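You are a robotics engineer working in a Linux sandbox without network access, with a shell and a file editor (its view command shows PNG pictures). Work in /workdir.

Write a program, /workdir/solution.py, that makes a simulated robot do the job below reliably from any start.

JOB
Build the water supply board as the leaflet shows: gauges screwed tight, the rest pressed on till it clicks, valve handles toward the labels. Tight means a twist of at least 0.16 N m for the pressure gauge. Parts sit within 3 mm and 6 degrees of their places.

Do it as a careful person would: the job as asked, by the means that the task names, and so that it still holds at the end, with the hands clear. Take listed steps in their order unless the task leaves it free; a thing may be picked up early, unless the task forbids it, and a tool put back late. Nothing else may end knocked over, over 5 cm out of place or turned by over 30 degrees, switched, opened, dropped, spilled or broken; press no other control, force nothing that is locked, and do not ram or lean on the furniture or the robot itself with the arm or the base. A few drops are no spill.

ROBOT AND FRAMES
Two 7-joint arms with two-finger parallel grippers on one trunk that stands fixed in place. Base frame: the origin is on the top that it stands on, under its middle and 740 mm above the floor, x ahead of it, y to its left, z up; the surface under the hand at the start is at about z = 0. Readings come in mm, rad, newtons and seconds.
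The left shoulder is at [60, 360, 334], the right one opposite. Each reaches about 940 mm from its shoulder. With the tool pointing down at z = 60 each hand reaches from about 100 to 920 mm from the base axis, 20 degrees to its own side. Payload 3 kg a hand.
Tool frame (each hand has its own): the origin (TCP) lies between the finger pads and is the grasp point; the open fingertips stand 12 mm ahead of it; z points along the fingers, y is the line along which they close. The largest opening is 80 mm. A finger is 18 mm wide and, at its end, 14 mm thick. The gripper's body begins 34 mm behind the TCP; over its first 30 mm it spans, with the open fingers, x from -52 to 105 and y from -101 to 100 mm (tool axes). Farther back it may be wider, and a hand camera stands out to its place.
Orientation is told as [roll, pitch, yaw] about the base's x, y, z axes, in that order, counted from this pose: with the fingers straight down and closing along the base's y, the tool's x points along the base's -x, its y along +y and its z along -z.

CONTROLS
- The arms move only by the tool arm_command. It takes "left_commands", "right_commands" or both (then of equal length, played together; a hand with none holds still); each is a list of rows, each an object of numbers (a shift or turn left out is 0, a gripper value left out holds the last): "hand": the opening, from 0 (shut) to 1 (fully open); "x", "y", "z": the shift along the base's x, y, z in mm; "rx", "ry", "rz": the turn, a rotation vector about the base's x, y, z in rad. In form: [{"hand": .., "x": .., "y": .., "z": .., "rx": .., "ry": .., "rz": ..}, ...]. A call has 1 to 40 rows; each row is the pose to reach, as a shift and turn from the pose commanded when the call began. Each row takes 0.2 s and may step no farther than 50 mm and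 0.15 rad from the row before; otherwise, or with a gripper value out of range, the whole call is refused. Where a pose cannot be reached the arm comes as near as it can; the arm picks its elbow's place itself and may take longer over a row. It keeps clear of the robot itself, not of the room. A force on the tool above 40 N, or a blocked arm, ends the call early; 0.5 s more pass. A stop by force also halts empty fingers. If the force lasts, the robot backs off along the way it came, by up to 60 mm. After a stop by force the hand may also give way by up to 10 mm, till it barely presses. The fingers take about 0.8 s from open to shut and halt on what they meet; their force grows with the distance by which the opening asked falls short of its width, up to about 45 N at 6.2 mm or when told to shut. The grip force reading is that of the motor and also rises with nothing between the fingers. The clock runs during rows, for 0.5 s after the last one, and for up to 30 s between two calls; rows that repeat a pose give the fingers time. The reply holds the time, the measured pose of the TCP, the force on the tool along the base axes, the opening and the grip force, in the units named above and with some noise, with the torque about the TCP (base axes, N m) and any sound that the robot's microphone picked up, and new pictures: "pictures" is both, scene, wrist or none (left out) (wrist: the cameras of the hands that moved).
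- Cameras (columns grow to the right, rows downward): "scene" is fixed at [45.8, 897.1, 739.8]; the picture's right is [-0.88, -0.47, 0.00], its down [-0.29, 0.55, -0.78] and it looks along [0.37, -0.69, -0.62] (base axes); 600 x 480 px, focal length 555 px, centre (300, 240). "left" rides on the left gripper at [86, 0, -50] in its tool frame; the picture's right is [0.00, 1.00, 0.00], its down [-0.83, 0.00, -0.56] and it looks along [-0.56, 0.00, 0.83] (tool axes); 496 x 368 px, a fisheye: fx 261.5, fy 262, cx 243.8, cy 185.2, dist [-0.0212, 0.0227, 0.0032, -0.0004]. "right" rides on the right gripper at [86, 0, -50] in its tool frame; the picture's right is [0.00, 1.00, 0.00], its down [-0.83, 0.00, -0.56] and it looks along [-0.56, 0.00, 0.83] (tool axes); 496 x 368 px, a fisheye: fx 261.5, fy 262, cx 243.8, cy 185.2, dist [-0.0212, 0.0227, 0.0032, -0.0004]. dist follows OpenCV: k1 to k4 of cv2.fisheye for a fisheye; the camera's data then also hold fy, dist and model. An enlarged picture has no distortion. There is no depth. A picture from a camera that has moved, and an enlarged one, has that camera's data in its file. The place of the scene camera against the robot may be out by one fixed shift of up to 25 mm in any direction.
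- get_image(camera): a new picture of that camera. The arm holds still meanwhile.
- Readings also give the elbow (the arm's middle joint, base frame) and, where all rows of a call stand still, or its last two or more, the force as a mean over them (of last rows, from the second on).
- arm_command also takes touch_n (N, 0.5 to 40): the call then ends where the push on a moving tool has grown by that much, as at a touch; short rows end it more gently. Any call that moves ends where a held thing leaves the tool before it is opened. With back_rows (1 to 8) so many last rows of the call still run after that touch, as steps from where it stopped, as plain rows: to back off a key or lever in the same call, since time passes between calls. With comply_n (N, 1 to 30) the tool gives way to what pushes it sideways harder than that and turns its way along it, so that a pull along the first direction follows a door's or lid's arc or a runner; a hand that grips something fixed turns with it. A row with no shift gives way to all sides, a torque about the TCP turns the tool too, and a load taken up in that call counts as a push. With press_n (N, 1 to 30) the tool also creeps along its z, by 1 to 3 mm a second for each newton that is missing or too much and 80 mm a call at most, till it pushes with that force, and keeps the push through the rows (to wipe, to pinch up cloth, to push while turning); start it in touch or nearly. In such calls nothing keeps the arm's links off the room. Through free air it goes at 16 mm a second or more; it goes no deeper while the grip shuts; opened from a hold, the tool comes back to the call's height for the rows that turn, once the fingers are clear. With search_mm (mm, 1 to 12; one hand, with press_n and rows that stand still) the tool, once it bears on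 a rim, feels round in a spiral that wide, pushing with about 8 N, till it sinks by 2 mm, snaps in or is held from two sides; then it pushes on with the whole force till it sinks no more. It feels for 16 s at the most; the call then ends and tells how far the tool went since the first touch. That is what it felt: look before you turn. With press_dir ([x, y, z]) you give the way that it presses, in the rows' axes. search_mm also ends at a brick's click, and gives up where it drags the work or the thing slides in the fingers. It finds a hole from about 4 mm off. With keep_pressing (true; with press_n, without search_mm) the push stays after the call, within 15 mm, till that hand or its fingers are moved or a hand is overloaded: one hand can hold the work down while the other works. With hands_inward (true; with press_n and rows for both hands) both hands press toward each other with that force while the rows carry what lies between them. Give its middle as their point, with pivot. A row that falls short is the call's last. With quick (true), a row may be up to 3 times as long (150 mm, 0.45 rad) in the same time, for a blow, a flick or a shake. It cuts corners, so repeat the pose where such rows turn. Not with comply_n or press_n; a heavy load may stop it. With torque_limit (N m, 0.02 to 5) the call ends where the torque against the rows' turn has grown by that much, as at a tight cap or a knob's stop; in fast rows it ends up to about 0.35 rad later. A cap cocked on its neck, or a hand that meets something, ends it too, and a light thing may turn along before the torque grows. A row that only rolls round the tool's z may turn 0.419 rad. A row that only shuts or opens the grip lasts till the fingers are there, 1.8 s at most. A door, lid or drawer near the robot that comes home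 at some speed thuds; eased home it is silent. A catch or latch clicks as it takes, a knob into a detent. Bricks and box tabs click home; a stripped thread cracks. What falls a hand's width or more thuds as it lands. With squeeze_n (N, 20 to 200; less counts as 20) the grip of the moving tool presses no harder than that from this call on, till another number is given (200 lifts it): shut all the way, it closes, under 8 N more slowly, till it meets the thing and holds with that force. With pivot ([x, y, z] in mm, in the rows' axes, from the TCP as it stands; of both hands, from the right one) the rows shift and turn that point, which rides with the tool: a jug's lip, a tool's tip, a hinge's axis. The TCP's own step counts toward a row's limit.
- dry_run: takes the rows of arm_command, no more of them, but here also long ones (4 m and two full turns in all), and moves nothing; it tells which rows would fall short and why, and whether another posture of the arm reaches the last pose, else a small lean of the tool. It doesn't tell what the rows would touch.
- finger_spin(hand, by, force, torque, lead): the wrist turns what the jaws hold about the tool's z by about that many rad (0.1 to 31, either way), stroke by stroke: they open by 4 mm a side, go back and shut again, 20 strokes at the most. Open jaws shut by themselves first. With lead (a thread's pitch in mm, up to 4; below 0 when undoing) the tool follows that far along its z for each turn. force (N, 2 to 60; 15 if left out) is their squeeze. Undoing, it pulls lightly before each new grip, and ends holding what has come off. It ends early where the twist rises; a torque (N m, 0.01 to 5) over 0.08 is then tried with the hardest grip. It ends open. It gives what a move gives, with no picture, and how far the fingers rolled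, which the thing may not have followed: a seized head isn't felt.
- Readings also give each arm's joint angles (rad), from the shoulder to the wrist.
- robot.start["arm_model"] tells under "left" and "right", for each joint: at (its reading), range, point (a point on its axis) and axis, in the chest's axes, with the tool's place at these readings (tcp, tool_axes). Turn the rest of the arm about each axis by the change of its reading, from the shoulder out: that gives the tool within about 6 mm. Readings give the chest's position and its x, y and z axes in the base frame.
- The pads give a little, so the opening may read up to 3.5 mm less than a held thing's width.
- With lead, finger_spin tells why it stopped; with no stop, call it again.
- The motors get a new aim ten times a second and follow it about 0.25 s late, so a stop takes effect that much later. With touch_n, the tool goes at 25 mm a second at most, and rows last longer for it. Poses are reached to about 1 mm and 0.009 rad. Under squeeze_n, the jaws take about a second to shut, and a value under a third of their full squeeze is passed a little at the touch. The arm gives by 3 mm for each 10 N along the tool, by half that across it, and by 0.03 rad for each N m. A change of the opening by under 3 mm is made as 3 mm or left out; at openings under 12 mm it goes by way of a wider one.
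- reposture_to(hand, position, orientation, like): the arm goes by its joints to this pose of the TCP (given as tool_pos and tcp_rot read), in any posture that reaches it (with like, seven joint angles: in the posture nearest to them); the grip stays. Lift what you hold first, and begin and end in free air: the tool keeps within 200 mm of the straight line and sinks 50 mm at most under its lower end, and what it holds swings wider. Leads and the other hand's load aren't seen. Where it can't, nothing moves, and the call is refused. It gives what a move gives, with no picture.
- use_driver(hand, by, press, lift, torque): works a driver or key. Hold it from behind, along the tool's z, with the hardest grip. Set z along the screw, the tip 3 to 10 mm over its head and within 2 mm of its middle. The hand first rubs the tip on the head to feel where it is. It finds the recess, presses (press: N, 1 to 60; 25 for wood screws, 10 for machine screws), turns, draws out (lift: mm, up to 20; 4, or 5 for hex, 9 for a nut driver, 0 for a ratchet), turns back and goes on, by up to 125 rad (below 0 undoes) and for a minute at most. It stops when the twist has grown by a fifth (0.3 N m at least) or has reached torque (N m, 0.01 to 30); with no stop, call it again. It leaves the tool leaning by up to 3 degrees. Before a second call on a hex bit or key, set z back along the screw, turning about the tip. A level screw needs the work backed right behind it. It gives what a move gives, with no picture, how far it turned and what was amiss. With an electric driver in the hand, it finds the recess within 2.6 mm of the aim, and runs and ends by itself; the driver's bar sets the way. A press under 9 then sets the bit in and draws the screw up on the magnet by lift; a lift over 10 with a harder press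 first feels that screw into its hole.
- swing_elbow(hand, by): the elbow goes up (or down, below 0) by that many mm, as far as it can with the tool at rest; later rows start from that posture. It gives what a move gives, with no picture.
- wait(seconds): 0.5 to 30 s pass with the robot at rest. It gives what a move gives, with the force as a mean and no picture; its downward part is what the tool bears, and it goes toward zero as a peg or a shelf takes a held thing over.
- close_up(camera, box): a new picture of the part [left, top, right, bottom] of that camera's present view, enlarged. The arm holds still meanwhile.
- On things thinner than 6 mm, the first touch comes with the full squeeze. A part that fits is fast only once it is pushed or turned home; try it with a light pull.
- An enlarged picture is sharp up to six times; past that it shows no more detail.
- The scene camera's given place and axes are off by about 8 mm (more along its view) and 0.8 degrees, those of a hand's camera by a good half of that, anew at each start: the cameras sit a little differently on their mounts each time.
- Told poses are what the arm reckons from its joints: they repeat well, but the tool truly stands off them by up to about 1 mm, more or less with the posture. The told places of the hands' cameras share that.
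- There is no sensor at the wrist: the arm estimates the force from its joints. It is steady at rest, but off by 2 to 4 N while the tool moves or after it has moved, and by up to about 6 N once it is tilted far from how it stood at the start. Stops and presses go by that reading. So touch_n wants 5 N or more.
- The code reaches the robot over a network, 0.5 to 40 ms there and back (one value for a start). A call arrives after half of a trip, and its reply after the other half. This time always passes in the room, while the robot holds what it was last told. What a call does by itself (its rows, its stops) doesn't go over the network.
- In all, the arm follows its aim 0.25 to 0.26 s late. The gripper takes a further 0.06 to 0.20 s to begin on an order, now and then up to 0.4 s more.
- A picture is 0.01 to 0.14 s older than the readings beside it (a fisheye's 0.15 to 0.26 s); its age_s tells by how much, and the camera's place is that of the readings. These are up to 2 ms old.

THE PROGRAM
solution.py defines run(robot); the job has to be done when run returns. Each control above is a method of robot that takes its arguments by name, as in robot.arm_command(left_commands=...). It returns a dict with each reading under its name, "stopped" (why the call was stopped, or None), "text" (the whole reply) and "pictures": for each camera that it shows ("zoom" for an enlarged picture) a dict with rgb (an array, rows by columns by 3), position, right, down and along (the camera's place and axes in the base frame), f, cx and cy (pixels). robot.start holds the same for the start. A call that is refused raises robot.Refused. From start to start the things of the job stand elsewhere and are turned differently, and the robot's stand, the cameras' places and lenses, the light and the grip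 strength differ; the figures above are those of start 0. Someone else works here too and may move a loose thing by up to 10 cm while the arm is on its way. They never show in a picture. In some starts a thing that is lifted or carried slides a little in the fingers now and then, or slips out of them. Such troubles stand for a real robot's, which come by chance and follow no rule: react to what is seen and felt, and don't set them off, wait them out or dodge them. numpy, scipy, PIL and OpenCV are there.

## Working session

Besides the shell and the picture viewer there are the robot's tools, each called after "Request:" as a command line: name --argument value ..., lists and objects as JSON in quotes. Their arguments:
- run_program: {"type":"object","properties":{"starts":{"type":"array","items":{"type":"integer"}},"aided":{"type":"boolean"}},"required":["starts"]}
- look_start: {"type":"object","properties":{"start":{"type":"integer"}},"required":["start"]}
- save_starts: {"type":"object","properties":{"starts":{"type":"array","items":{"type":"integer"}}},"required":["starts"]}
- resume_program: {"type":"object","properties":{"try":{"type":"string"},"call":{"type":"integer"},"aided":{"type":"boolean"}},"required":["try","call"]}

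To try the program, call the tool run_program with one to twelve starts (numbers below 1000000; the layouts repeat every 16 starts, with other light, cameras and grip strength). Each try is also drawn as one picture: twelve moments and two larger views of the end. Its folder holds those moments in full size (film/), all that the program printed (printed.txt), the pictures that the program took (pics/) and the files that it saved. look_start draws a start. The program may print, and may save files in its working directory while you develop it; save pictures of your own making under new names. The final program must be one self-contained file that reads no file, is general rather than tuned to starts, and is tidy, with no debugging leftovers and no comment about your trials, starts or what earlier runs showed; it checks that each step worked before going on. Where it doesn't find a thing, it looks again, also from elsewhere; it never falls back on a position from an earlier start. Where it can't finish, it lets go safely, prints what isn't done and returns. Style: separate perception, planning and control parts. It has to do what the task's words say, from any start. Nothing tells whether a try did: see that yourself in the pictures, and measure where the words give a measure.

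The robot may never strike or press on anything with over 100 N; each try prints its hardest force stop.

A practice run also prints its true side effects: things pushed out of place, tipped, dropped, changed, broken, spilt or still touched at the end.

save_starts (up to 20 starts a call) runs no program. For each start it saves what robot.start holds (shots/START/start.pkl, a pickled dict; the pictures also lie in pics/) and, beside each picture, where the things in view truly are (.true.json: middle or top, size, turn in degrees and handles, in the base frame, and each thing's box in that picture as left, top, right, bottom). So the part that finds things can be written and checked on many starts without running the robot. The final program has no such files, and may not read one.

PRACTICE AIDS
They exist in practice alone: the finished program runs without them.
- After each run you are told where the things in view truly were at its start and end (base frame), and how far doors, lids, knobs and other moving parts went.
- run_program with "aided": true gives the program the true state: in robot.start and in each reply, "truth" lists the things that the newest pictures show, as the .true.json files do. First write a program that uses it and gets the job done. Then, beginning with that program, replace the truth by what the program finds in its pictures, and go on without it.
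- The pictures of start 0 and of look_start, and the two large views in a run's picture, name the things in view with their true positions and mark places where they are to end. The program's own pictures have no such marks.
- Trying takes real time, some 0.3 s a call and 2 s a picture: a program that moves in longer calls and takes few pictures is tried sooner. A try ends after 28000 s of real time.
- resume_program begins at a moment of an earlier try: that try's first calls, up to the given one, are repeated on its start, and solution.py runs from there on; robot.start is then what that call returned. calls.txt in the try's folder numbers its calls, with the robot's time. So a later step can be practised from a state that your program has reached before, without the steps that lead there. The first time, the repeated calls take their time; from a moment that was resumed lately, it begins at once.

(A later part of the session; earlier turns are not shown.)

```bash
cd /workdir; cat src/35_perception.py
```

```text
# ======================================================================================================
# Perception: finding the board and the parts
# ======================================================================================================

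WOOD = np.array([0.19, 0.0, -0.26])
BARE_WOOD = np.stack(np.meshgrid(np.linspace(-30, -5, 12), np.linspace(-160, 160, 60), [BOARD_TOP]), -1)[:, :, 0]


def match(body, turns, plan, evidence, palette, heights=(0.0,)):
    """Tries a body in each orientation all over the plan.

    evidence holds, for each view, its eye and a picture on the plan that speaks for (above zero) or against
    each colour of the palette. heights are those tried for the body's lowest point.
    Returns (score, pose) for each orientation, best first; the score is an area.
    """
    corners = body.corners()
    middle = (corners.min(0) + corners.max(0)) / 2
    count = int(1.35 * np.linalg.norm(corners - middle, axis=1).max() / plan.step) + 2
    padded = [cv2.copyMakeBorder(e, *[count] * 4, cv2.BORDER_CONSTANT) for _, e in evidence]
    lookups, found = {}, []
    for orientation in turns:
        rest = round((carry(orientation, middle)[2] - carry(orientation, corners)[:, 2].min()) / 2) * 2
        centred = orientation @ pose(-middle)
        placed = body.moved(pose(plan.centre) @ centred)
        maps = [cv2.matchTemplate(picture, plan.draw(placed, eye, palette, count).astype(np.float32), cv2.TM_CCORR)
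                for (eye, _), picture in zip(evidence, padded)]
        best = (-np.inf, None)
        for height in heights:
            z = rest + height
            if z not in lookups:
                places = plan.points * (1, 1, 0) + z * UP
                lookups[z] = places, [(plan.cell(places, eye) + plan.count).astype(np.float32) for eye, _ in evidence]
            places, cells = lookups[z]
            total = sum(cv2.remap(m, c, None, cv2.INTER_LINEAR) for m, c in zip(maps, cells))
            _, score, _, (column, row) = cv2.minMaxLoc(total)
            score *= plan.step ** 2 / len(maps) * (1 - 0.001 * height)
            if score > best[0]:
                best = (score, pose(places[row, column]) @ centred)
        found.append(best)
    return sorted(found, key=lambda entry: -entry[0])


def find_board(view):
    """The rough pose of the board from its wood and its coloured labels, or None."""
    plan = Plan((330, 0, BOARD_TOP), 420, 4)
    seen, palette = plan.colours(view), ('wood', 'red', 'blue')
    evidence = np.stack([seen['wood'] - 0.5, 6 * seen['red'], 6 * seen['blue'] + seen['paper']], -1)
    evidence = (evidence * view.shows(plan.points)[..., None]).astype(np.float32)
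    turns = [turn(UP, yaw) for yaw in np.arange(-60, 61, 2) * DEG]
    score, T = match(BOARD_BASE + BOARD_LABELS, turns, plan, [(view.eye, evidence)], palette)[0]
    return shift(z=-T[2, 3]) @ T if score > 20000 else None


def calibrate(board, views):
    """Finds the board's pose and each camera's true pose and colour cast from views of the labels.

    The finger pads, which must be open in the views, tie each camera to its hand.

    Returns the pose and how well each view agrees with it.
    """
    cameras = list({id(view.calibration): view.calibration for view in views}.values())
    for camera in cameras:
        wood = [np.log(view.sample(carry(board, BARE_WOOD), 1.0) + 6.0).reshape(-1, 3)
                for view in views if view.calibration is camera]
        logs = np.concatenate(wood)
        camera.cast = np.median(logs - logs[:, 1:2], axis=0) - WOOD

    def placed(x):
        for camera, offset in zip(cameras, x[4:].reshape(-1, 6)):
            camera.offset = offset.copy()
        for view in views + bare:
            view.update()
        return board @ pose(x[:3]) @ turn(UP, x[3])

    def misfit(x):
        motion = placed(x) @ back
        return np.concatenate([e.misfit(motion) for e in labels] + [e.misfit(np.eye(4)) for e in pads])

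    bare = [view.uncovered() for view in views]
    spread = np.array([20, 20, 0.3, 0.1] + [5, 5, 10, 0.01, 0.01, 0.01] * len(cameras))
    x = np.r_[np.zeros(4), np.concatenate([camera.offset for camera in cameras])]
    for span in (16, 13, 9, 6, 4, 3, 2, 1.5, 1.5):
        back = inverse(placed(x))
        found = [find_edges(BOARD_LABELS.moved(placed(x)), BOARD_BASE.moved(placed(x)), view, span, 4)
                 for view in views]
        labels = [e for e in found if e]
        if not labels:
            return board, [0.0]
        pads = [find_edges(OPEN_PADS.moved(view.tool), NOTHING, view, min(span, 3), 1.5) for view in bare if span < 5]
        pads = [e for e in pads if e]
        x = solve(misfit, *edge_weights(labels + pads, span), x, spread)
    board = placed(x)
    return board, [agreement(e, board @ back) if e else 0.0 for e in found]


PART_COLOURS = ('brass', 'bore', 'copper', 'red', 'blue', 'black', 'white', 'wood')
DOUBT = 0.4


class Patch:
    """What some views show of a square of the bench, less what the known things account for."""

    def __init__(self, centre, half, step, views, known):
        self.plan, self.eyes = Plan(centre, half, step), [view.eye for view in views]
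        self.evidence = []
        for view in views:
            open_to_view = view.shows(self.plan.points)
            if open_to_view.any():
                open_to_view[open_to_view] = ~view.hides(self.plan.points[open_to_view])
            self.evidence.append({colour: (likeness - np.float32(DOUBT)) * open_to_view
                                  for colour, likeness in self.plan.colours(view).items() if colour in PART_COLOURS})
        self.discount(known)

    def merge(self):
        """Lays the views together, as if all were seen from straight above."""
        stacks = {colour: np.array([evidence[colour] for evidence in self.evidence]) for colour in PART_COLOURS}
        self.evidence = [{colour: (stack.sum(0) / (stack != 0).sum(0).clip(1, None)).astype(np.float32)
                          for colour, stack in stacks.items()}]
        self.eyes = [self.plan.centre + 1e5 * UP]
        return self

    def masks(self, body):
        for eye, evidence in zip(self.eyes, self.evidence):
            yield cv2.dilate(self.plan.draw(body, eye, ('any',)), np.ones((3, 3), np.uint8)) > 0, evidence

    def discount(self, body):
        near = body.near(self.plan.centre, 1.5 * self.plan.count * self.plan.step + 40)
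        for mask, evidence in self.masks(Body(s for s in near.solids if s.colour != 'wood')):
            for picture in evidence.values():
                picture[mask] = 0

    def forget(self, body, colours):
        for mask, evidence in self.masks(body):
            for colour in colours:
                evidence[colour][mask] = -DOUBT

    def amount(self, colour):
        """The largest area of a colour that any view shows."""
        return max((evidence[colour] > 0).sum() for evidence in self.evidence) * self.plan.step ** 2

    def search(self, kind, turns):
        """The best score and pose for a kind of part in each of these orientations, best first."""
        pictures = [(eye, np.stack([evidence[c] * weight for c, weight in kind.colours.items()], -1))
                    for eye, evidence in zip(self.eyes, self.evidence)]
        return match(kind.body, turns, self.plan, pictures, tuple(kind.colours), (0, 5, 10, 16))

    def confirms(self, part):
        """Whether a part's colours show where they should: all but white, which may lie in the shade, a little;
        and one plainly. That must be a light one, unless the outline leaves no doubt."""
        palette = tuple(part.kind.colours)
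        counts, sums = np.full(len(palette), 1e-3), np.zeros(len(palette))
        for eye, evidence in zip(self.eyes, self.evidence):
            pictures = np.stack([evidence[colour] for colour in palette], -1)
            masks = self.plan.draw(part.body, eye, palette) * (pictures != 0)
            counts += masks.sum((0, 1))
            sums += (masks * (pictures + DOUBT)).sum((0, 1))
        shares = {colour: total / count for colour, total, count in zip(palette, sums, counts)
                  if count * self.plan.step ** 2 > 100 * len(self.eyes)}
        plain = [colour for colour, share in shares.items() if share > 0.5]
        is_certain = part.certainty > (0.48 if part.kind in FITTINGS else 0.4)
        return (any(colour in ('brass', 'white') or is_certain for colour in plain)
                and all(share > 0.22 for colour, share in shares.items() if colour not in ('white', 'copper')))


def settle(part, known):
    """Sets a part down on the bench or the board under it; one that is round is turned to have its x on top."""
    corners = part.body.corners()
    gaps = corners[:, 2].copy()
    for solid in known.solids:
        if solid.colour == 'wood' and not solid.is_round:
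            over = (np.abs(carry(inverse(solid.frame), corners)) < solid.half - 3)[:, :2].all(1)
            gaps[over] = np.minimum(gaps, corners[:, 2] - solid.corners[:, 2].max())[over]
    if abs(gaps.min()) < 7:
        part.pose = shift(z=-gaps.min()) @ part.pose
    if part.kind.is_round:
        part.pose = part.pose @ turn(UP, heading(part.pose[2]))
    return part


def refine(part, views, known):
    """Finds how a part rests near where it is thought to be. Returns None if the views don't bear it out."""
    kind = part.kind
    patch = Patch(part.centre, 1.2 * kind.radius + 10, max(1.2, kind.radius / 60), views, known)
    near = known.near(part.centre, kind.radius + 30)
    ranked = patch.search(kind, [pose(axes=part.pose[:3, :3]) @ lean for lean in kind.leans] or kind.rests)
    if ranked[0][0] <= 0:
        return None
    fits = [fit_pose(kind.body, T, views, near, (6, 6, 3, 0.001, 0.001, 0.3))
            for score, T in ranked[:6] if score > 0.6 * ranked[0][0]]
    score, T = ranked[0]
    for _ in range(6):
        better = patch.search(kind, [pose(axes=T[:3, :3]) @ turn(axis, side * 6 / kind.radius)
                                     for axis in np.eye(3)[:2 if kind.is_round else 3] for side in (1, -1)])[0]
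        if better[0] < 1.01 * score:
            break
        score, T = better
    starts = [T, max(fits, key=lambda fit: fit[1])[0]]
    leaning = [fit_pose(kind.body, start, views, near, (6, 6, 4, 0.2, 0.2, 0.2)) for start in starts]
    doubt = 0.06 if kind in FITTINGS else 0.15
    part = Part(kind, *max(fits + [(T, agreed - doubt) for T, agreed in leaning], key=lambda fit: fit[1]))
    return settle(part, near) if part.certainty > kind.least_certainty and patch.confirms(part) else None


def clear_views(body, views, count=3):
    """The few views that together show a body best."""
    points = body.centres
    merits = np.array([(view.shows(points) & ~view.hides(points)) * unit(view.eye - points)[:, 2] ** 3
                       / view.grain(points.mean(0)) for view in views])
    sights = unit(np.array([view.eye for view in views]) - points.mean(0))
    need, chosen = np.ones(len(points)), []
    while len(chosen) < count and (merits @ need).max() > 0:
        best = np.argmax(merits @ need)
        need[merits[best] > 0] /= 3
        merits[sights @ sights[best] > np.cos(12 * DEG)] /= 10
        merits[best] = 0
        chosen.append(views[best])
    return chosen


def find_parts(patch, views, known, fixtures, kinds):
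    """The parts of these kinds that a patch shows. What seems to lie inside the fixtures is no part."""
    found = []
    for kind in kinds:
        last = np.inf
        for _ in range(6):
            if any(patch.amount(colour) < 50 for colour in kind.colours if colour in ROW_X):
                break
            score, T = patch.search(kind, kind.rests)[0]
            if score < kind.least_score or np.isclose(score, last):
                break
            rough, last = Part(kind, T), score
            best = clear_views(rough.body, views, 5 if kind in HEADERS.values() else 3)
            part = refine(rough, best, known) if best else None
            if part and fixtures.distance(part.centre) > 0:
                known += part.body
                found.append(part)
                patch.discount(part.body)
            elif kind is STOP:
                patch.discount(rough.body)
            else:
                patch.forget(rough.body, set(kind.colours) - {'brass'})
    return found


def find_pegboard(patch, views, known):
    """The pose of the pegboard, from its wood, or None."""
    seen = patch.evidence[0]
    evidence = (np.maximum(seen['wood'], seen['brass'] / 2) * (known.distance(patch.plan.points) > 3))[..., None]
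    turns = [turn(UP, yaw) for yaw in np.arange(-90, 90, 4) * DEG]
    score, T = match(PEGBOARD_PLATE, turns, patch.plan, [(patch.eyes[0], evidence)], ('wood',))[0]
    if score < 8000:
        return None
    return fit_pose(PEGBOARD_PLATE, shift(z=-T[2, 3]) @ T, clear_views(PEGBOARD.moved(T), views, 5), known,
                    (10, 10, 0.01, 1e-4, 1e-4, 0.1), (10, 6, 4, 3))[0]


def shows_spin(part, views, others):
    """Whether the views can tell how a part is turned about its axis: a valve must show them its handle."""
    if part.kind not in VALVES.values():
        return not part.kind.is_round
    colours = np.concatenate([outline_points(part.body, others, view, 1.5)[2] for view in views])
    return np.isin(colours, list(ROW_X)).sum() > 8


def find_spin(part, views, others):
    """The pose of a valve, turned about its axis to where the colour of its handle shows best."""
    colour, spins = part.kind.body.solids[-1].colour, np.arange(-180, 180, 2) * DEG
    scores, plan = -4 * np.abs(spins), Plan((0, 0, 0), 42, 0.6)
    for view in views:
        hub = carry(part.pose, (0, 0, 35))
        facing = pose(hub, axes_from(view.eye - hub, view.frame[:3, 0]))
        points, back = carry(facing, plan.points), inverse(facing)
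        eye, scene = carry(back, view.eye), others.in_line(view.eye, hub, 60)
        evidence = (view.colours(points, 0.6)[colour] - 0.2) * view.shows(points)
        evidence[(evidence < 0) & (view.cover + scene).blocks(view.eye, points)] = 0
        evidence[cv2.dilate(plan.draw(scene.moved(back), eye, (colour,)), np.ones((7, 7), np.uint8)) > 0] = 0
        for k, spin in enumerate(spins):
            drawn = plan.draw(part.kind.body.moved(back @ part.pose @ turn(UP, spin)), eye, (colour,))[..., 0]
            scores[k] += (drawn * evidence).sum() * plan.step ** 2
    return part.pose @ turn(UP, spins[scores.argmax()])


def likely_holds(part, tool):
    """Batches of poses that a part may have in the fingers: as thought; or square to the pads and swung."""
    yield [part.pose]
    axis, closing, tcp = part.pose[:3, 2], tool[:3, 1], pose(tool[:3, 3])
    along = (axis @ closing) * closing
    square = unit(along if abs(axis @ closing) > 0.8 else axis - along)
    T = tcp @ turn(unit(np.cross(axis, square)), angle_between(axis, square)) @ inverse(tcp) @ part.pose
    yield [tcp @ turn(closing, swing * DEG) @ inverse(tcp) @ T for swing in (0, 20, -20, 40, -40)]


SURE_HOLD = 0.42


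def fit_held(part, tool, views, others):
    """The pose of a held part, which lies centred between the pads, and how well the views agree."""
    def fit(start, swing=0.2, spans=(12, 8, 5, 3, 2, 1.2)):
        axes = np.roll(axes_from(tool[:3, 1], start[:3, 2] + 0.01 * tool[:3, 2]), -1, axis=1)
        spin = 0.2 if shows_spin(Part(part.kind, start), views, others) else 0.001
        return fit_pose(part.kind.body, start, views, others, (4, 1.5, 5, 0.002, swing, spin), spans, axes)

    best = fit(part.pose, 0.002, (7, 5, 3, 2, 1.2))
    for starts in likely_holds(part, tool):
        other = max(map(fit, starts), key=lambda found: found[1])
        best = other if other[1] > best[1] + 0.05 else best
        if best[1] > SURE_HOLD:
            break
    if part.kind in VALVES.values():
        other = fit(find_spin(Part(part.kind, best[0]), views, others), spans=(3, 2, 1.2))
        best = other if other[1] > best[1] + 0.08 else best
    return best


def find_seat(bench, place, view, held=NOTHING):
    """The pose of a place as one view shows it: by the header that it is on, or else by the board's labels."""
    header = bench.fitted.get(HEADER_PLACES[place.row]) if place.kind in FITTINGS else None
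    if header:
        marks, others = header.body.near(bench.seat(place)[:3, 3], 15), bench.things([header])
    else:
        marks = BOARD_LABELS.moved(bench.board)
        others = sum((part.body for part in bench.fitted.values()), BOARD_BASE.moved(bench.board))
    error, score = fit_pose(marks, np.eye(4), [view], others + held, (1.5, 1.5, 0.01, 1e-4, 1e-4, 0.003), (3, 2, 1.2))
    return (error if score > 0.25 else np.eye(4)) @ bench.seat(place)


def find_seated(kind, seat, view, others):
    """The pose of a part on its seat, where it may stand high or turned; None if the view doesn't show it."""
    def fit(start, spin, spans):
        return fit_pose(kind.body, start, [view], others, (0.4, 0.4, 5, 1e-4, 1e-4, spin), spans)

    low, high = (fit(shift(z=height) @ seat, 1e-4 if kind in FITTINGS else 0.2, (8, 5, 3, 2, 1.2))
                 for height in (0, 10))
    T, score = high if high[1] > low[1] + 0.02 else low
    if kind in VALVES.values():
        T, score = fit(find_spin(Part(kind, T), [view], others), 0.2, (3, 2, 2, 1.2))
    return T if score > 0.24 else None


class Tile:
    """A square of the bench and the enlarged pictures taken of it."""

    def __init__(self, centre, half, fixtures):
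        self.centre, self.half, self.fixtures, self.views = centre, half, fixtures, []
        points = Plan(centre, half - 10, (half - 10) / 2.999).points.reshape(-1, 3)
        self.points = points[fixtures.distance(points) > 12]
        self.times_seen = np.zeros(len(self.points))

    def holds(self, point, border=0):
        return np.abs(point - self.centre)[:2].max() < self.half + border

    def unseen(self):
        return self.points[self.times_seen < 2]

    def is_seen(self):
        return len(self.unseen()) <= 2

    def gains_by(self, view):
        """Whether an enlargement of this view would add much."""
        sight, points = view.eye - self.centre, self.unseen()
        if self.is_seen() or unit(sight)[2] < np.sin(52 * DEG) or not view.shows(self.centre, 70):
            return False
        return (all(angle_between(sight, other.eye - self.centre) > 22 * DEG for other in self.views)
                and np.mean(view.shows(points) & ~view.hides(points)) > 0.8)

    def add(self, view):
        self.views.append(view)
        self.times_seen += view.shows(self.points) & ~view.hides(self.points)

    def parts(self, views, known, kinds):
        """The parts of these kinds that lie in the square, and those beside it that leave no doubt.

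        The views, which may be others', serve to pose them. A valve cut off by the border would look like an end stop.
        """
        patch = Patch(self.centre, self.half + 45, 2.5, self.views[:4], known)
        return [part for part in find_parts(patch, views, known, self.fixtures, kinds)
                if self.holds(part.centre, 10) or (part.kind is not STOP and part.certainty > 0.6)]
```

```bash
cd /workdir; cat src/60_job.py
```

```text
# ======================================================================================================
# The job
# ======================================================================================================

class Crew:
    """The two arms at the bench: one works while the other keeps out of the way."""

    def __init__(self, robot):
        self.rig = Rig(robot)
        self.arms, self.bench = self.rig.arms, None

    def space(self, arm):
        other = self.arms[OTHER[arm.hand]]
        if self.bench is None:
            return Space(arm.hand, None, NOTHING, other.joints, floor=360)
        obstacles = self.bench.obstacles() + (other.part.body if other.load else NOTHING)
        space = Space(arm.hand, self.bench, obstacles, other.joints)
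        return space.carrying(arm.load, arm.grasp) if arm.load else space

    def travel(self, arm, posture):
        return arm.travel(self.space(arm), posture)

    def park(self, arm):
        while joint_distance(arm.joints, PARKED) > 0.2 and not self.travel(arm, PARKED):
            if not arm.step_back():
                raise Setback(f'the {arm.hand} arm found no way to its rest')
        arm.trail.clear()

    def rest(self):
        for arm in self.arms.values():
            self.park(arm)

    def use(self, hand):
        self.park(self.arms[OTHER[hand]])
        return self.arms[hand]

    def can_start(self, arm, way):
        """Brings an arm to the start of a way. Returns whether it is there and can follow the way."""
        return self.travel(arm, way.posture) and arm.can_follow(way.poses[1:])

    def come_down(self, arm, ways):
        """Brings an arm over the end of the first way that it can follow. Returns that end, or None."""
        for way in itertools.islice(ways, 6):
            if self.can_start(arm, way):
                arm.way = way
                arm.move(way.poses[1])
                return way.poses[2]
        return None


class Scout:
    """Looks about, and keeps what is known of the bench up to date."""

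    def __init__(self, crew):
        self.crew, self.pitches = crew, itertools.cycle((210, 210, 170))

    @property
    def bench(self):
        return self.crew.bench

    def scenery(self):
        return self.bench.furniture() if self.bench else NOTHING

    def aim(self, arm, points, distance, earlier=(), blockers=NOTHING, **limits):
        """Brings the arm's camera to where it sees the points. Returns whether it could."""
        other = self.crew.arms[OTHER[arm.hand]]
        blockers += self.scenery() + TRUNK + arm_body(other.hand, other.joints)
        posture = plan_look(self.crew.space(arm), arm.joints, points, distance, blockers,
                            [view.eye for view in earlier], **limits)
        arm.open(80)
        return posture is not None and self.crew.travel(arm, posture)

    def get_bearings(self):
        """Finds the board, and learns from its labels how the cameras really sit."""
        for arm in self.crew.arms.values():
            arm.rise_to(max(430, arm.pose[2, 3]))
        for hand, (x, y) in itertools.product(HANDS, ((330, 0), (400, 200), (400, -200))):
            arm = self.crew.use(hand)
            if not self.aim(arm, np.array([(x, y, 0.0)]), 530, elevations=(72, 86)):
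                continue
            board = find_board(arm.picture())
            if board is None:
                continue
            self.crew.bench = Bench(board)
            views = [view for hand in HANDS for view in self.view_labels(self.crew.use(hand))]
            self.bench.board, scores = calibrate(board, views)
            if np.median(scores) > 0.6:
                return
            self.crew.bench = None
        raise Setback('the board was not found')

    def view_labels(self, arm):
        side, views = SIDE[arm.hand], []
        for y, distance, azimuth in ((0, 400, 180), (110, 210, 180), (-100, 210, 180), (-100, 210, 270),
                                     (0, 400, 270), (110, 210, 90), (0, 380, 90), (0, 210, 30)):
            centre = carry(self.bench.board, (-40, side * y, BOARD_TOP))
            if self.aim(arm, centre[None], distance, azimuths=[side * azimuth + k for k in (0, -20, 20)]):
                views.append(arm.close_up(centre, 0.68 * distance))
        return views

    def search(self, near=None):
        """Looks for the parts that are missing: near a point first, then all over the bench."""
        for around in ([] if near is None else [near]) + [None]:
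            if any(map(self.bench.missing, KINDS_OF_PART)):
                self.survey(around)

    def survey(self, around):
        """Looks over the bench, or over all near a point, square by square and from two sides."""
        bench, pitch = self.bench, next(self.pitches)
        centres = [centre + BOARD_TOP * UP for centre in bench.grid(pitch, pitch / 2)
                   if around is None or np.abs(centre - around)[:2].max() < 250]
        tiles = [Tile(centre, pitch / 2, bench.fixtures()) for centre in centres]
        for hand in HANDS:
            for tile in sorted(tiles, key=lambda tile: -SIDE[hand] * tile.centre[1]):
                for _ in range(3 if SIDE[hand] * tile.centre[1] > -60 else 0):
                    if tile.is_seen() or not self.aim(self.crew.use(hand), tile.unseen(), 2 * pitch, tile.views,
                                                      elevations=(62, 78)):
                        break
                    arm = self.crew.arms[hand]
                    sight = arm.sight(self.scenery())
                    for other in tiles:
                        if other is tile or other.gains_by(sight):
                            other.add(arm.close_up(other.centre, other.half + 60, self.scenery()))
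        self.interpret([tile for tile in tiles if tile.views], around is None)

    def interpret(self, tiles, is_whole):
        """Brings the list of loose parts up to date from the tiles of a survey."""
        if not tiles:
            return
        bench = self.bench
        bench.loose = [part for part in bench.loose
                       if not (part.kind in FITTINGS and any(tile.holds(part.centre) for tile in tiles))]
        views = [view for tile in tiles for view in tile.views]
        centres = np.array([tile.centre for tile in tiles])
        middle = (centres.min(0) + centres.max(0)) / 2
        overview = Patch(middle, np.abs(centres - middle).max() + 200, 5, views, bench.things()).merge()
        if is_whole:
            found = find_pegboard(overview, views, BOARD_BASE.moved(bench.board) + bench.furniture())
            bench.pegboard = NOTHING if found is None else PEGBOARD.moved(found)
        headers = filter(bench.missing, HEADERS.values())
        bench.loose += find_parts(overview, views, bench.things(), bench.fixtures(), headers)
        for tile in tiles:
            bench.loose += tile.parts(views, bench.things(), FITTINGS)

    def examine(self, part, hand):
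        """Looks at a loose part and its neighbours from close by. Returns the part as it is now known."""
        bench, kind = self.bench, part.kind
        tile = Tile(part.centre, kind.radius + 45, bench.fixtures())
        standing = sum((other.body for other in bench.fitted.values()), NOTHING)
        for hand, distance in itertools.product((hand, OTHER[hand]), (210, 210, 310)):
            if len(tile.views) < 2:
                arm = self.crew.use(hand)
                if self.aim(arm, carry(part.pose, kind.samples), distance + kind.radius, tile.views, standing):
                    tile.add(arm.close_up(tile.centre, tile.half + 45, self.scenery()))
        if not tile.views:
            return part
        kinds = FITTINGS if kind in FITTINGS else [kind]
        bench.loose = [other for other in bench.loose if not (other.kind in kinds and tile.holds(other.centre))]
        found = tile.parts(tile.views, bench.things(), kinds)
        bench.loose += found
        alike = [other for other in found if other.kind is kind]
        if not alike:
            raise Setback(f'the {kind.name} is no longer where it was', part.centre)
        return min(alike, key=lambda other: np.linalg.norm(other.centre - part.centre))

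    def recheck(self, arm, part):
        """Takes a last look at a loose part from just over it."""
        view = arm.close_up(part.centre, part.kind.radius + 15, self.scenery())
        T, score = fit_pose(part.kind.body, part.pose, [view], self.bench.things([part]),
                            (3, 3, 0.3, 0.001, 0.001, 0.1), (4, 3, 2, 1.2))
        if score < 0.25:
            raise Setback(f'the {part.kind.name} has moved', part.centre)
        part.pose = T

    def check_grip(self, arm, *helpers):
        """Sees how the part really lies in a hand. Returns that hand's view of it, and whether that is sure."""
        part = arm.part
        views = [each.close_up(part.centre, part.kind.radius + 25) for each in (arm, *helpers)]
        T, score = fit_held(part, arm.pose, views, self.bench.things())
        if score > SURE_HOLD:
            arm.grasp = replace(arm.grasp, local=inverse(T) @ arm.pose)
        return views[0], score > SURE_HOLD

    def sight_seat(self, arm, place):
        """The pose that the held part is to get, as the hand's camera sees it from just over the place."""
        view, is_sure = self.check_grip(arm)
        if not is_sure:
            raise Setback(f'the {place.kind.name} sits badly in the {arm.hand} hand')
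        seat = find_seat(self.bench, place, view, arm.part.body)
        return seat @ turn(UP, heading((inverse(seat) @ arm.part.pose)[:3, 0])) if place.kind.is_round else seat

    def inspect(self, arm, place):
        """The pose of a place as the hand's camera sees it, and that of the part on it or None."""
        part = self.bench.fitted[place]
        view = arm.close_up(part.centre, part.kind.radius + 25)
        seat = find_seat(self.bench, place, view)
        return seat, find_seated(part.kind, seat, view, self.bench.things([part]))

    def review(self, places):
        """Looks at the board from well above it. Returns those of the places on which it misses the part."""
        doubtful = set(places)
        for hand, azimuth in itertools.product(HANDS, (180, 120)):
            if doubtful:
                arm, azimuths = self.crew.use(hand), [SIDE[hand] * azimuth + k for k in (0, -20, 20)]
                if self.aim(arm, self.bench.finished().centres, 450, azimuths=azimuths, elevations=(66, 78)):
                    doubtful = {place for place in doubtful if self.inspect(arm, place)[1] is None}
        return doubtful


class Handler:
    """Picks parts up, passes them from hand to hand and puts them down."""

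    def __init__(self, crew, scout):
        self.crew, self.scout, self.bench, self.tried = crew, scout, crew.bench, []

    def picks(self, part, finals=None, rough=False):
        """Ways to pick a part up: those first that haven't been tried."""
        spare = []
        for pick in plan_picks(self.bench, part, self.bench.obstacles([part]), finals, rough):
            times = sum(map(pick.resembles, self.tried))
            if times == 0:
                yield pick
            elif times == 1:
                spare.append(pick)
        yield from spare

    def fetch(self, place):
        """Gets a part for the place into a hand, held so that it can be fitted. Returns that arm."""
        finals = seating_grasps(self.bench, place)
        for _ in range(5):
            part = self.scout.examine(*self.choose(place.kind, finals))
            arm = self.pick_up(self.picks(part, finals))
            if arm:
                return arm if arm.grasp.upright else self.hand_over(arm, finals[OTHER[arm.hand]])
            self.make_room(part)
        raise Setback(f'no {place.kind.name} could be gripped')

    def choose(self, kind, finals):
        """The part to take next, and the hand to look at it with. Those near the board go while there is room."""
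        finished = self.bench.finished()

        def rank(part):
            failures = sum(np.linalg.norm(pick.part.centre - part.centre) < 25 for pick in self.tried)
            return failures, finished.distance(part.centre, 2000)

        parts = sorted((part for part in self.bench.loose if part.kind is kind), key=rank)
        if not parts:
            raise Setback(f'no {kind.name} was found')
        for part in parts:
            for pick in self.picks(part, finals):
                return part, pick.hand
        part = next(filter(self.first_to_move, parts), parts[0])
        return part, nearer_hand(part.centre)

    def pick_up(self, picks):
        """Lifts a part in the first of these ways that an arm can follow. Returns that arm, or None."""
        for pick in itertools.islice(picks, 6):
            self.tried.append(pick)
            arm, part = self.crew.use(pick.hand), pick.part
            arm.open(pick.grasp.opening)
            if self.crew.come_down(arm, [pick.way]) is not None:
                self.scout.recheck(arm, part)
                arm.move(above(pick.grasp.tool(part), 38))
                arm.take(part, pick.grasp)
                self.bench.loose.remove(part)
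                arm.leave()
                if pick.grasp.skew:
                    self.scout.check_grip(arm)
                return arm
        return None

    def hand_over(self, giver, finals):
        """Passes the part to the other hand, which takes it from above. Returns that arm."""
        crew, taker = self.crew, self.crew.arms[OTHER[giver.hand]]
        taker.open(upright_grasps(giver.load)[0].opening)
        meetings = plan_meetings(self.bench, giver.hand, giver.load, giver.grasp, finals, giver.joints)
        for meeting in itertools.islice(meetings, 8):
            if crew.can_start(giver, meeting.giving) and crew.can_start(taker, meeting.taking):
                break
            crew.park(taker)
        else:
            raise Setback('the hands found no way to meet')
        grasp, stand_off = meeting.grasp, taker.pose
        try:
            taker.move(taker.pose @ shift(z=20))
            _, is_sure = self.scout.check_grip(giver, taker)
            if not (is_sure and taking_grasps([grasp], giver.grasp, 0.3)):
                raise Setback(f'the {giver.load.name} has shifted too far to be passed on')
            taker.move(giver.part.pose @ grasp.local @ shift(z=-38))
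            taker.take(giver.part, grasp)
        except Setback:
            taker.move(taker.pose @ shift(z=-min(40.0, taker.short_of(stand_off))), stand_off)
            raise
        try:
            giver.open(giver.grasp.opening)
        finally:
            giver.command(giver.rows([giver.pose @ STAND_OFF], 20))
        crew.park(giver)
        return taker

    def put_down(self, arm):
        """Lays the held part on a free spot from where it can be taken well."""
        bench, kind = self.bench, arm.load
        self.crew.use(arm.hand)
        self.scout.check_grip(arm)
        place = min((place for place in PLACES if place.kind is kind), key=lambda place: place in bench.fitted)
        finals = seating_grasps(bench, place)
        for rest in resting_poses(kind, arm.grasp):
            ways = plan_put_downs(bench, self.crew.space(arm), kind, arm.grasp, rest, arm.pose[:3, 3], finals)
            T = self.crew.come_down(arm, ways)
            if T is not None:
                break
        else:
            raise Setback(f'there was no room to put the {kind.name} down')
        if arm.feel(shift(z=-8) @ T) > 13:
            arm.feel(shift(z=-8) @ T, 12)
        bench.loose.append(arm.part)
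        arm.open(arm.grasp.opening)
        arm.leave()

    def first_to_move(self, part):
        """The part itself if it can be gripped; else the nearest neighbour that can, unless that is no use.

        Rough grasps are the last resort.
        """
        near = [other for other in self.bench.loose if other.body.distance(part.centre, 200) < 130]
        near.sort(key=lambda other: np.linalg.norm(other.centre - part.centre))
        for rough in (False, True):
            if any(plan_picks(self.bench, part, self.bench.obstacles(self.bench.loose), rough=rough)):
                for other in near:
                    if any(self.picks(other, rough=rough)):
                        return other
        return None

    def make_room(self, part):
        """Moves a part that can't be taken as it lies to a free spot, or else one of its neighbours."""
        first = self.first_to_move(part)
        arm = first and self.pick_up(self.picks(part if first is part else self.examined(first), rough=True))
        if not arm:
            raise Setback(f'the {part.kind.name} could not be gripped', part.centre)
        self.put_down(arm)

    def examined(self, part):
        return self.scout.examine(part, nearer_hand(part.centre))

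    def clear_board(self):
        """Moves aside the fittings that would be in the way, or out of reach, once the board is full."""
        for _ in range(10):
            part = next((part for part in self.bench.loose
                         if gets_shut_in(self.bench, part) and self.first_to_move(part)), None)
            if part is None:
                return
            part = self.examined(part)
            if gets_shut_in(self.bench, part):
                self.make_room(part)


class Fitter:
    """Fits the parts, and makes good what goes wrong."""

    def __init__(self, crew, scout):
        self.crew, self.scout, self.bench = crew, scout, crew.bench
        self.handler, self.fast, self.done = Handler(crew, scout), set(), set()
        self.catches, self.turned = 0, {}

    def build(self):
        """Looks over the bench, again while parts are missing, and then fits them in the leaflet's order."""
        for _ in range(3):
            self.persist(self.scout.search, 2)
        for place in PLACES:
            if place.kind not in FITTINGS or HEADER_PLACES[place.row] in self.done:
                self.persist(self.handler.clear_board, 4)
                self.persist(lambda: self.fit(place), 8)

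    def finish(self):
        """Empties the hands, takes them clear of the board and sees that all is still on it."""
        self.persist(self.crew.rest, 3)
        for arm in self.crew.arms.values():
            if arm.load:
                arm.let_go()
        self.done -= self.scout.review(self.done)

    def persist(self, task, attempts):
        """Tries a task again after each setback, once the hands are free and all parts are fast or accounted for.

        A fit or a plan that breaks down numerically counts as a setback too.
        """
        where = None
        for attempt in range(attempts):
            try:
                self.free_hands()
                if self.has_popped():
                    self.refasten()
                if attempt:
                    self.scout.search(where)
                return task()
            except (Setback, ValueError, cv2.error) as setback:
                print(f'Setback: {setback}.')
                where = getattr(setback, 'where', None)

    def free_hands(self):
        for arm in self.crew.arms.values():
            arm.leave()
        for arm in self.crew.arms.values():
            if arm.load:
                self.handler.put_down(arm)

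    def has_clicked(self):
        return self.crew.rig.catches > self.catches

    def has_popped(self):
        return self.crew.rig.catches < self.catches

    def refasten(self):
        """Presses on the parts in turn, from the middle of the latest row, till what has popped has clicked again.

        A header that carries fittings is pressed through them.
        """
        fitted = list(self.bench.fitted)
        covered = {HEADER_PLACES[place.row] for place in fitted if place.kind in FITTINGS}
        suspects = [place for place in fitted if place in self.fast - covered and place.kind is not GAUGE]
        for place in sorted(suspects, key=lambda place: (place.row != fitted[-1].row, abs(place.seat[1, 3]))):
            arm = self.has_popped() and self.come_back(place)
            if arm:
                self.push_home(arm, place, self.scout.inspect(arm, place)[0], self.catches)
                arm.leave()
        if self.has_popped():
            self.catches = self.crew.rig.catches
            raise Setback('a part that was heard to pop has not clicked again')

    def fit(self, place):
        """Puts a part on its place, unless one is there, and works on it till it is fast and seen to be right.

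        A valve no longer turns once it has clicked, so it is set straight before it is pushed home.
        """
        arm = self.come_back(place) if place in self.bench.fitted else self.put_on(place)
        if not arm:
            raise Setback(f'no arm could get back to the {place.name}')
        for attempt in range(6):
            if self.has_popped() and (attempt or place.kind is GAUGE):
                raise Setback('a part has popped out of its catch')
            seat, found = self.scout.inspect(arm, place)
            askew = 0.0 if found is None else difference(seat, found)[1][2]
            if place.kind is not GAUGE and self.has_clicked():
                self.fast.add(place)
                self.catches = self.crew.rig.catches
            if place in self.fast:
                if abs(askew) < 6 * DEG:
                    self.done.add(place)
                return arm.leave()
            if found is None:
                del self.bench.fitted[place]
                raise Setback(f'the {place.name} did not stay in its place', seat[:3, 3])
            if place.kind is GAUGE:
                self.screw_in(arm, place, found)
            elif place.kind in VALVES.values() and abs(askew) > (2 + attempt / 2) * DEG:
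                self.straighten(arm, place, found, askew)
            else:
                self.push_home(arm, place, found, self.catches + 1)
            arm.rise_to(arm.way.poses[1][2, 3])
        raise Setback(f'the {place.name} is not yet as it should be')

    def come_over(self, arm, grasp, place):
        ways = plan_seatings(self.bench, self.crew.space(arm), grasp, place, arm.joints)
        return self.crew.come_down(arm, sorted(ways, key=lambda way: way.cost)) is not None

    def come_back(self, place):
        """Brings an empty hand over a part that is on its place. Returns that arm, or None."""
        for hand, grasps in seating_grasps(self.bench, place).items():
            if grasps:
                arm = self.crew.use(hand)
                arm.grasp = max(grasps, key=lambda grasp: grasp.merit)
                arm.open(arm.grasp.opening)
                if self.come_over(arm, arm.grasp, place):
                    return arm
        return None

    def put_on(self, place):
        """Fetches a part and sets it on its place, pressing all but a valve as far as the grip allows.

        Returns the arm, which has let go and stands over the part.
        """
        arm = self.handler.fetch(place)
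        if not self.come_over(arm, arm.grasp, place):
            raise Setback(f'the {arm.hand} arm could not bring the {place.name} to its place')
        self.catches = max(self.catches, self.crew.rig.catches)
        try:
            self.set_on(arm, place)
            if not (self.has_clicked() or place.kind in VALVES.values()):
                arm.press(8 if place.kind is GAUGE else 22, 2)
            arm.open(arm.grasp.opening)
        finally:
            if not arm.load:
                self.bench.fitted[place] = Part(place.kind, self.bench.seat(place))
        arm.rise_to(arm.way.poses[1][2, 3])
        return arm

    def set_on(self, arm, place):
        for _ in range(3):
            T = self.line_up(arm, place)
            if self.enter_port(arm, T) if place.kind is GAUGE else self.slide_on(arm, place, T):
                return
            arm.rise_to(T[2, 3] + 45)
        raise Setback(f'the {place.name} would not go on')

    def line_up(self, arm, place):
        """Brings the held part just over its place. Returns the tool pose at which it will be home."""
        for _ in range(3):
            T = self.scout.sight_seat(arm, place) @ arm.grasp.local
            move, rotation = difference(above(T), arm.pose)
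            arm.move(above(T))
            if np.linalg.norm(move) < 3 and np.linalg.norm(rotation) < 2 * DEG:
                break
        return T

    def slide_on(self, arm, place, T):
        """Lowers the held part toward the tool pose T. Returns whether it went well past the rim."""
        rim = T[2, 3] + place.rim - place.seat[2, 3]
        arm.move(shift(z=rim + 8 - T[2, 3]) @ T)
        arm.feel(shift(z=-2) @ T)
        if arm.pose[2, 3] > rim - 7:
            arm.press(12, 1, search_mm=5)
            arm.ease()
        return arm.pose[2, 3] < rim - 7 or self.has_clicked()

    def enter_port(self, arm, T):
        """Touches a port's rim with the held gauge, and then lowers it in. Returns whether it went below the rim."""
        beside = T @ shift(y=5)
        arm.move(shift(z=16) @ beside)
        arm.feel(beside)
        rim = arm.pose[2, 3]
        arm.rise_to(rim + 3)
        arm.move(shift(z=rim + 3 - T[2, 3]) @ T)
        arm.feel(T)
        if arm.pose[2, 3] > rim - 2:
            arm.press(10, 1, search_mm=5)
            arm.ease()
        return arm.pose[2, 3] < rim - 2

    def push_home(self, arm, place, T, catches):
        """Presses on the part at this pose with the fingertips, harder each time, till so many catches hold."""
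        kind = place.kind
        top = pose(carry(T, (*kind.upright[0][:2], kind.height)), arm.pose[:3, :3]) @ shift(z=-FINGERTIP)
        arm.move(shift(z=10) @ top)
        arm.shut()
        arm.feel(shift(z=-3) @ top)
        for depth in (0, 3, 5, 7, 9):
            if self.crew.rig.catches < catches:
                arm.press(30, 2)
                if depth:
                    arm.shove(depth)
                arm.ease()
        arm.move(shift(z=10) @ top)
        arm.open(arm.grasp.opening)

    def grip_on_place(self, arm, place, T):
        """Grips the part that stands at this pose from straight above."""
        part = Part(place.kind, T)
        tool = pose(carry(T, arm.grasp.point), axes_from(-UP, arm.pose[:3, 0]))
        arm.move(shift(z=30) @ tool)
        arm.take(part, replace(arm.grasp, local=inverse(T) @ tool, width=place.kind.upright[1]))
        arm.load = None

    def straighten(self, arm, place, T, askew):
        """Turns back a valve that stands askew at this pose."""
        self.grip_on_place(arm, place, T)
        arm.twist(-askew, 0.4)
        arm.open(arm.grasp.opening)

    def screw_in(self, arm, place, T):
        """Screws a gauge that stands in its port tight. One that binds too early is taken out again."""
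        self.grip_on_place(arm, place, T)
        arm.press(8, 1.6)
        turned, is_tight = arm.screw(30, GAUGE_TORQUE)
        self.turned[place] = self.turned.get(place, 0) + turned
        if is_tight and self.turned[place] > GAUGE_TURNS:
            self.fast.add(place)
        elif is_tight:
            arm.screw(-self.turned.pop(place) - 2 * np.pi, 2 * GAUGE_TORQUE)
            arm.shut()
            arm.load = GAUGE
            del self.bench.fitted[place]
            raise Setback(f'the {place.name} bound before it was home')
        arm.open(arm.grasp.opening)


def run(robot):
    done = set()
    crew = Crew(robot)
    try:
        scout = Scout(crew)
        scout.get_bearings()
        fitter = Fitter(crew, scout)
        done = fitter.done
        fitter.build()
        fitter.finish()
    except Setback as setback:
        print(f'Gave up: {setback}.')
    left = [place.name for place in PLACES if place not in done]
    print(f'Not done: {", ".join(left)}.' if left else 'The water supply board is built.')
```

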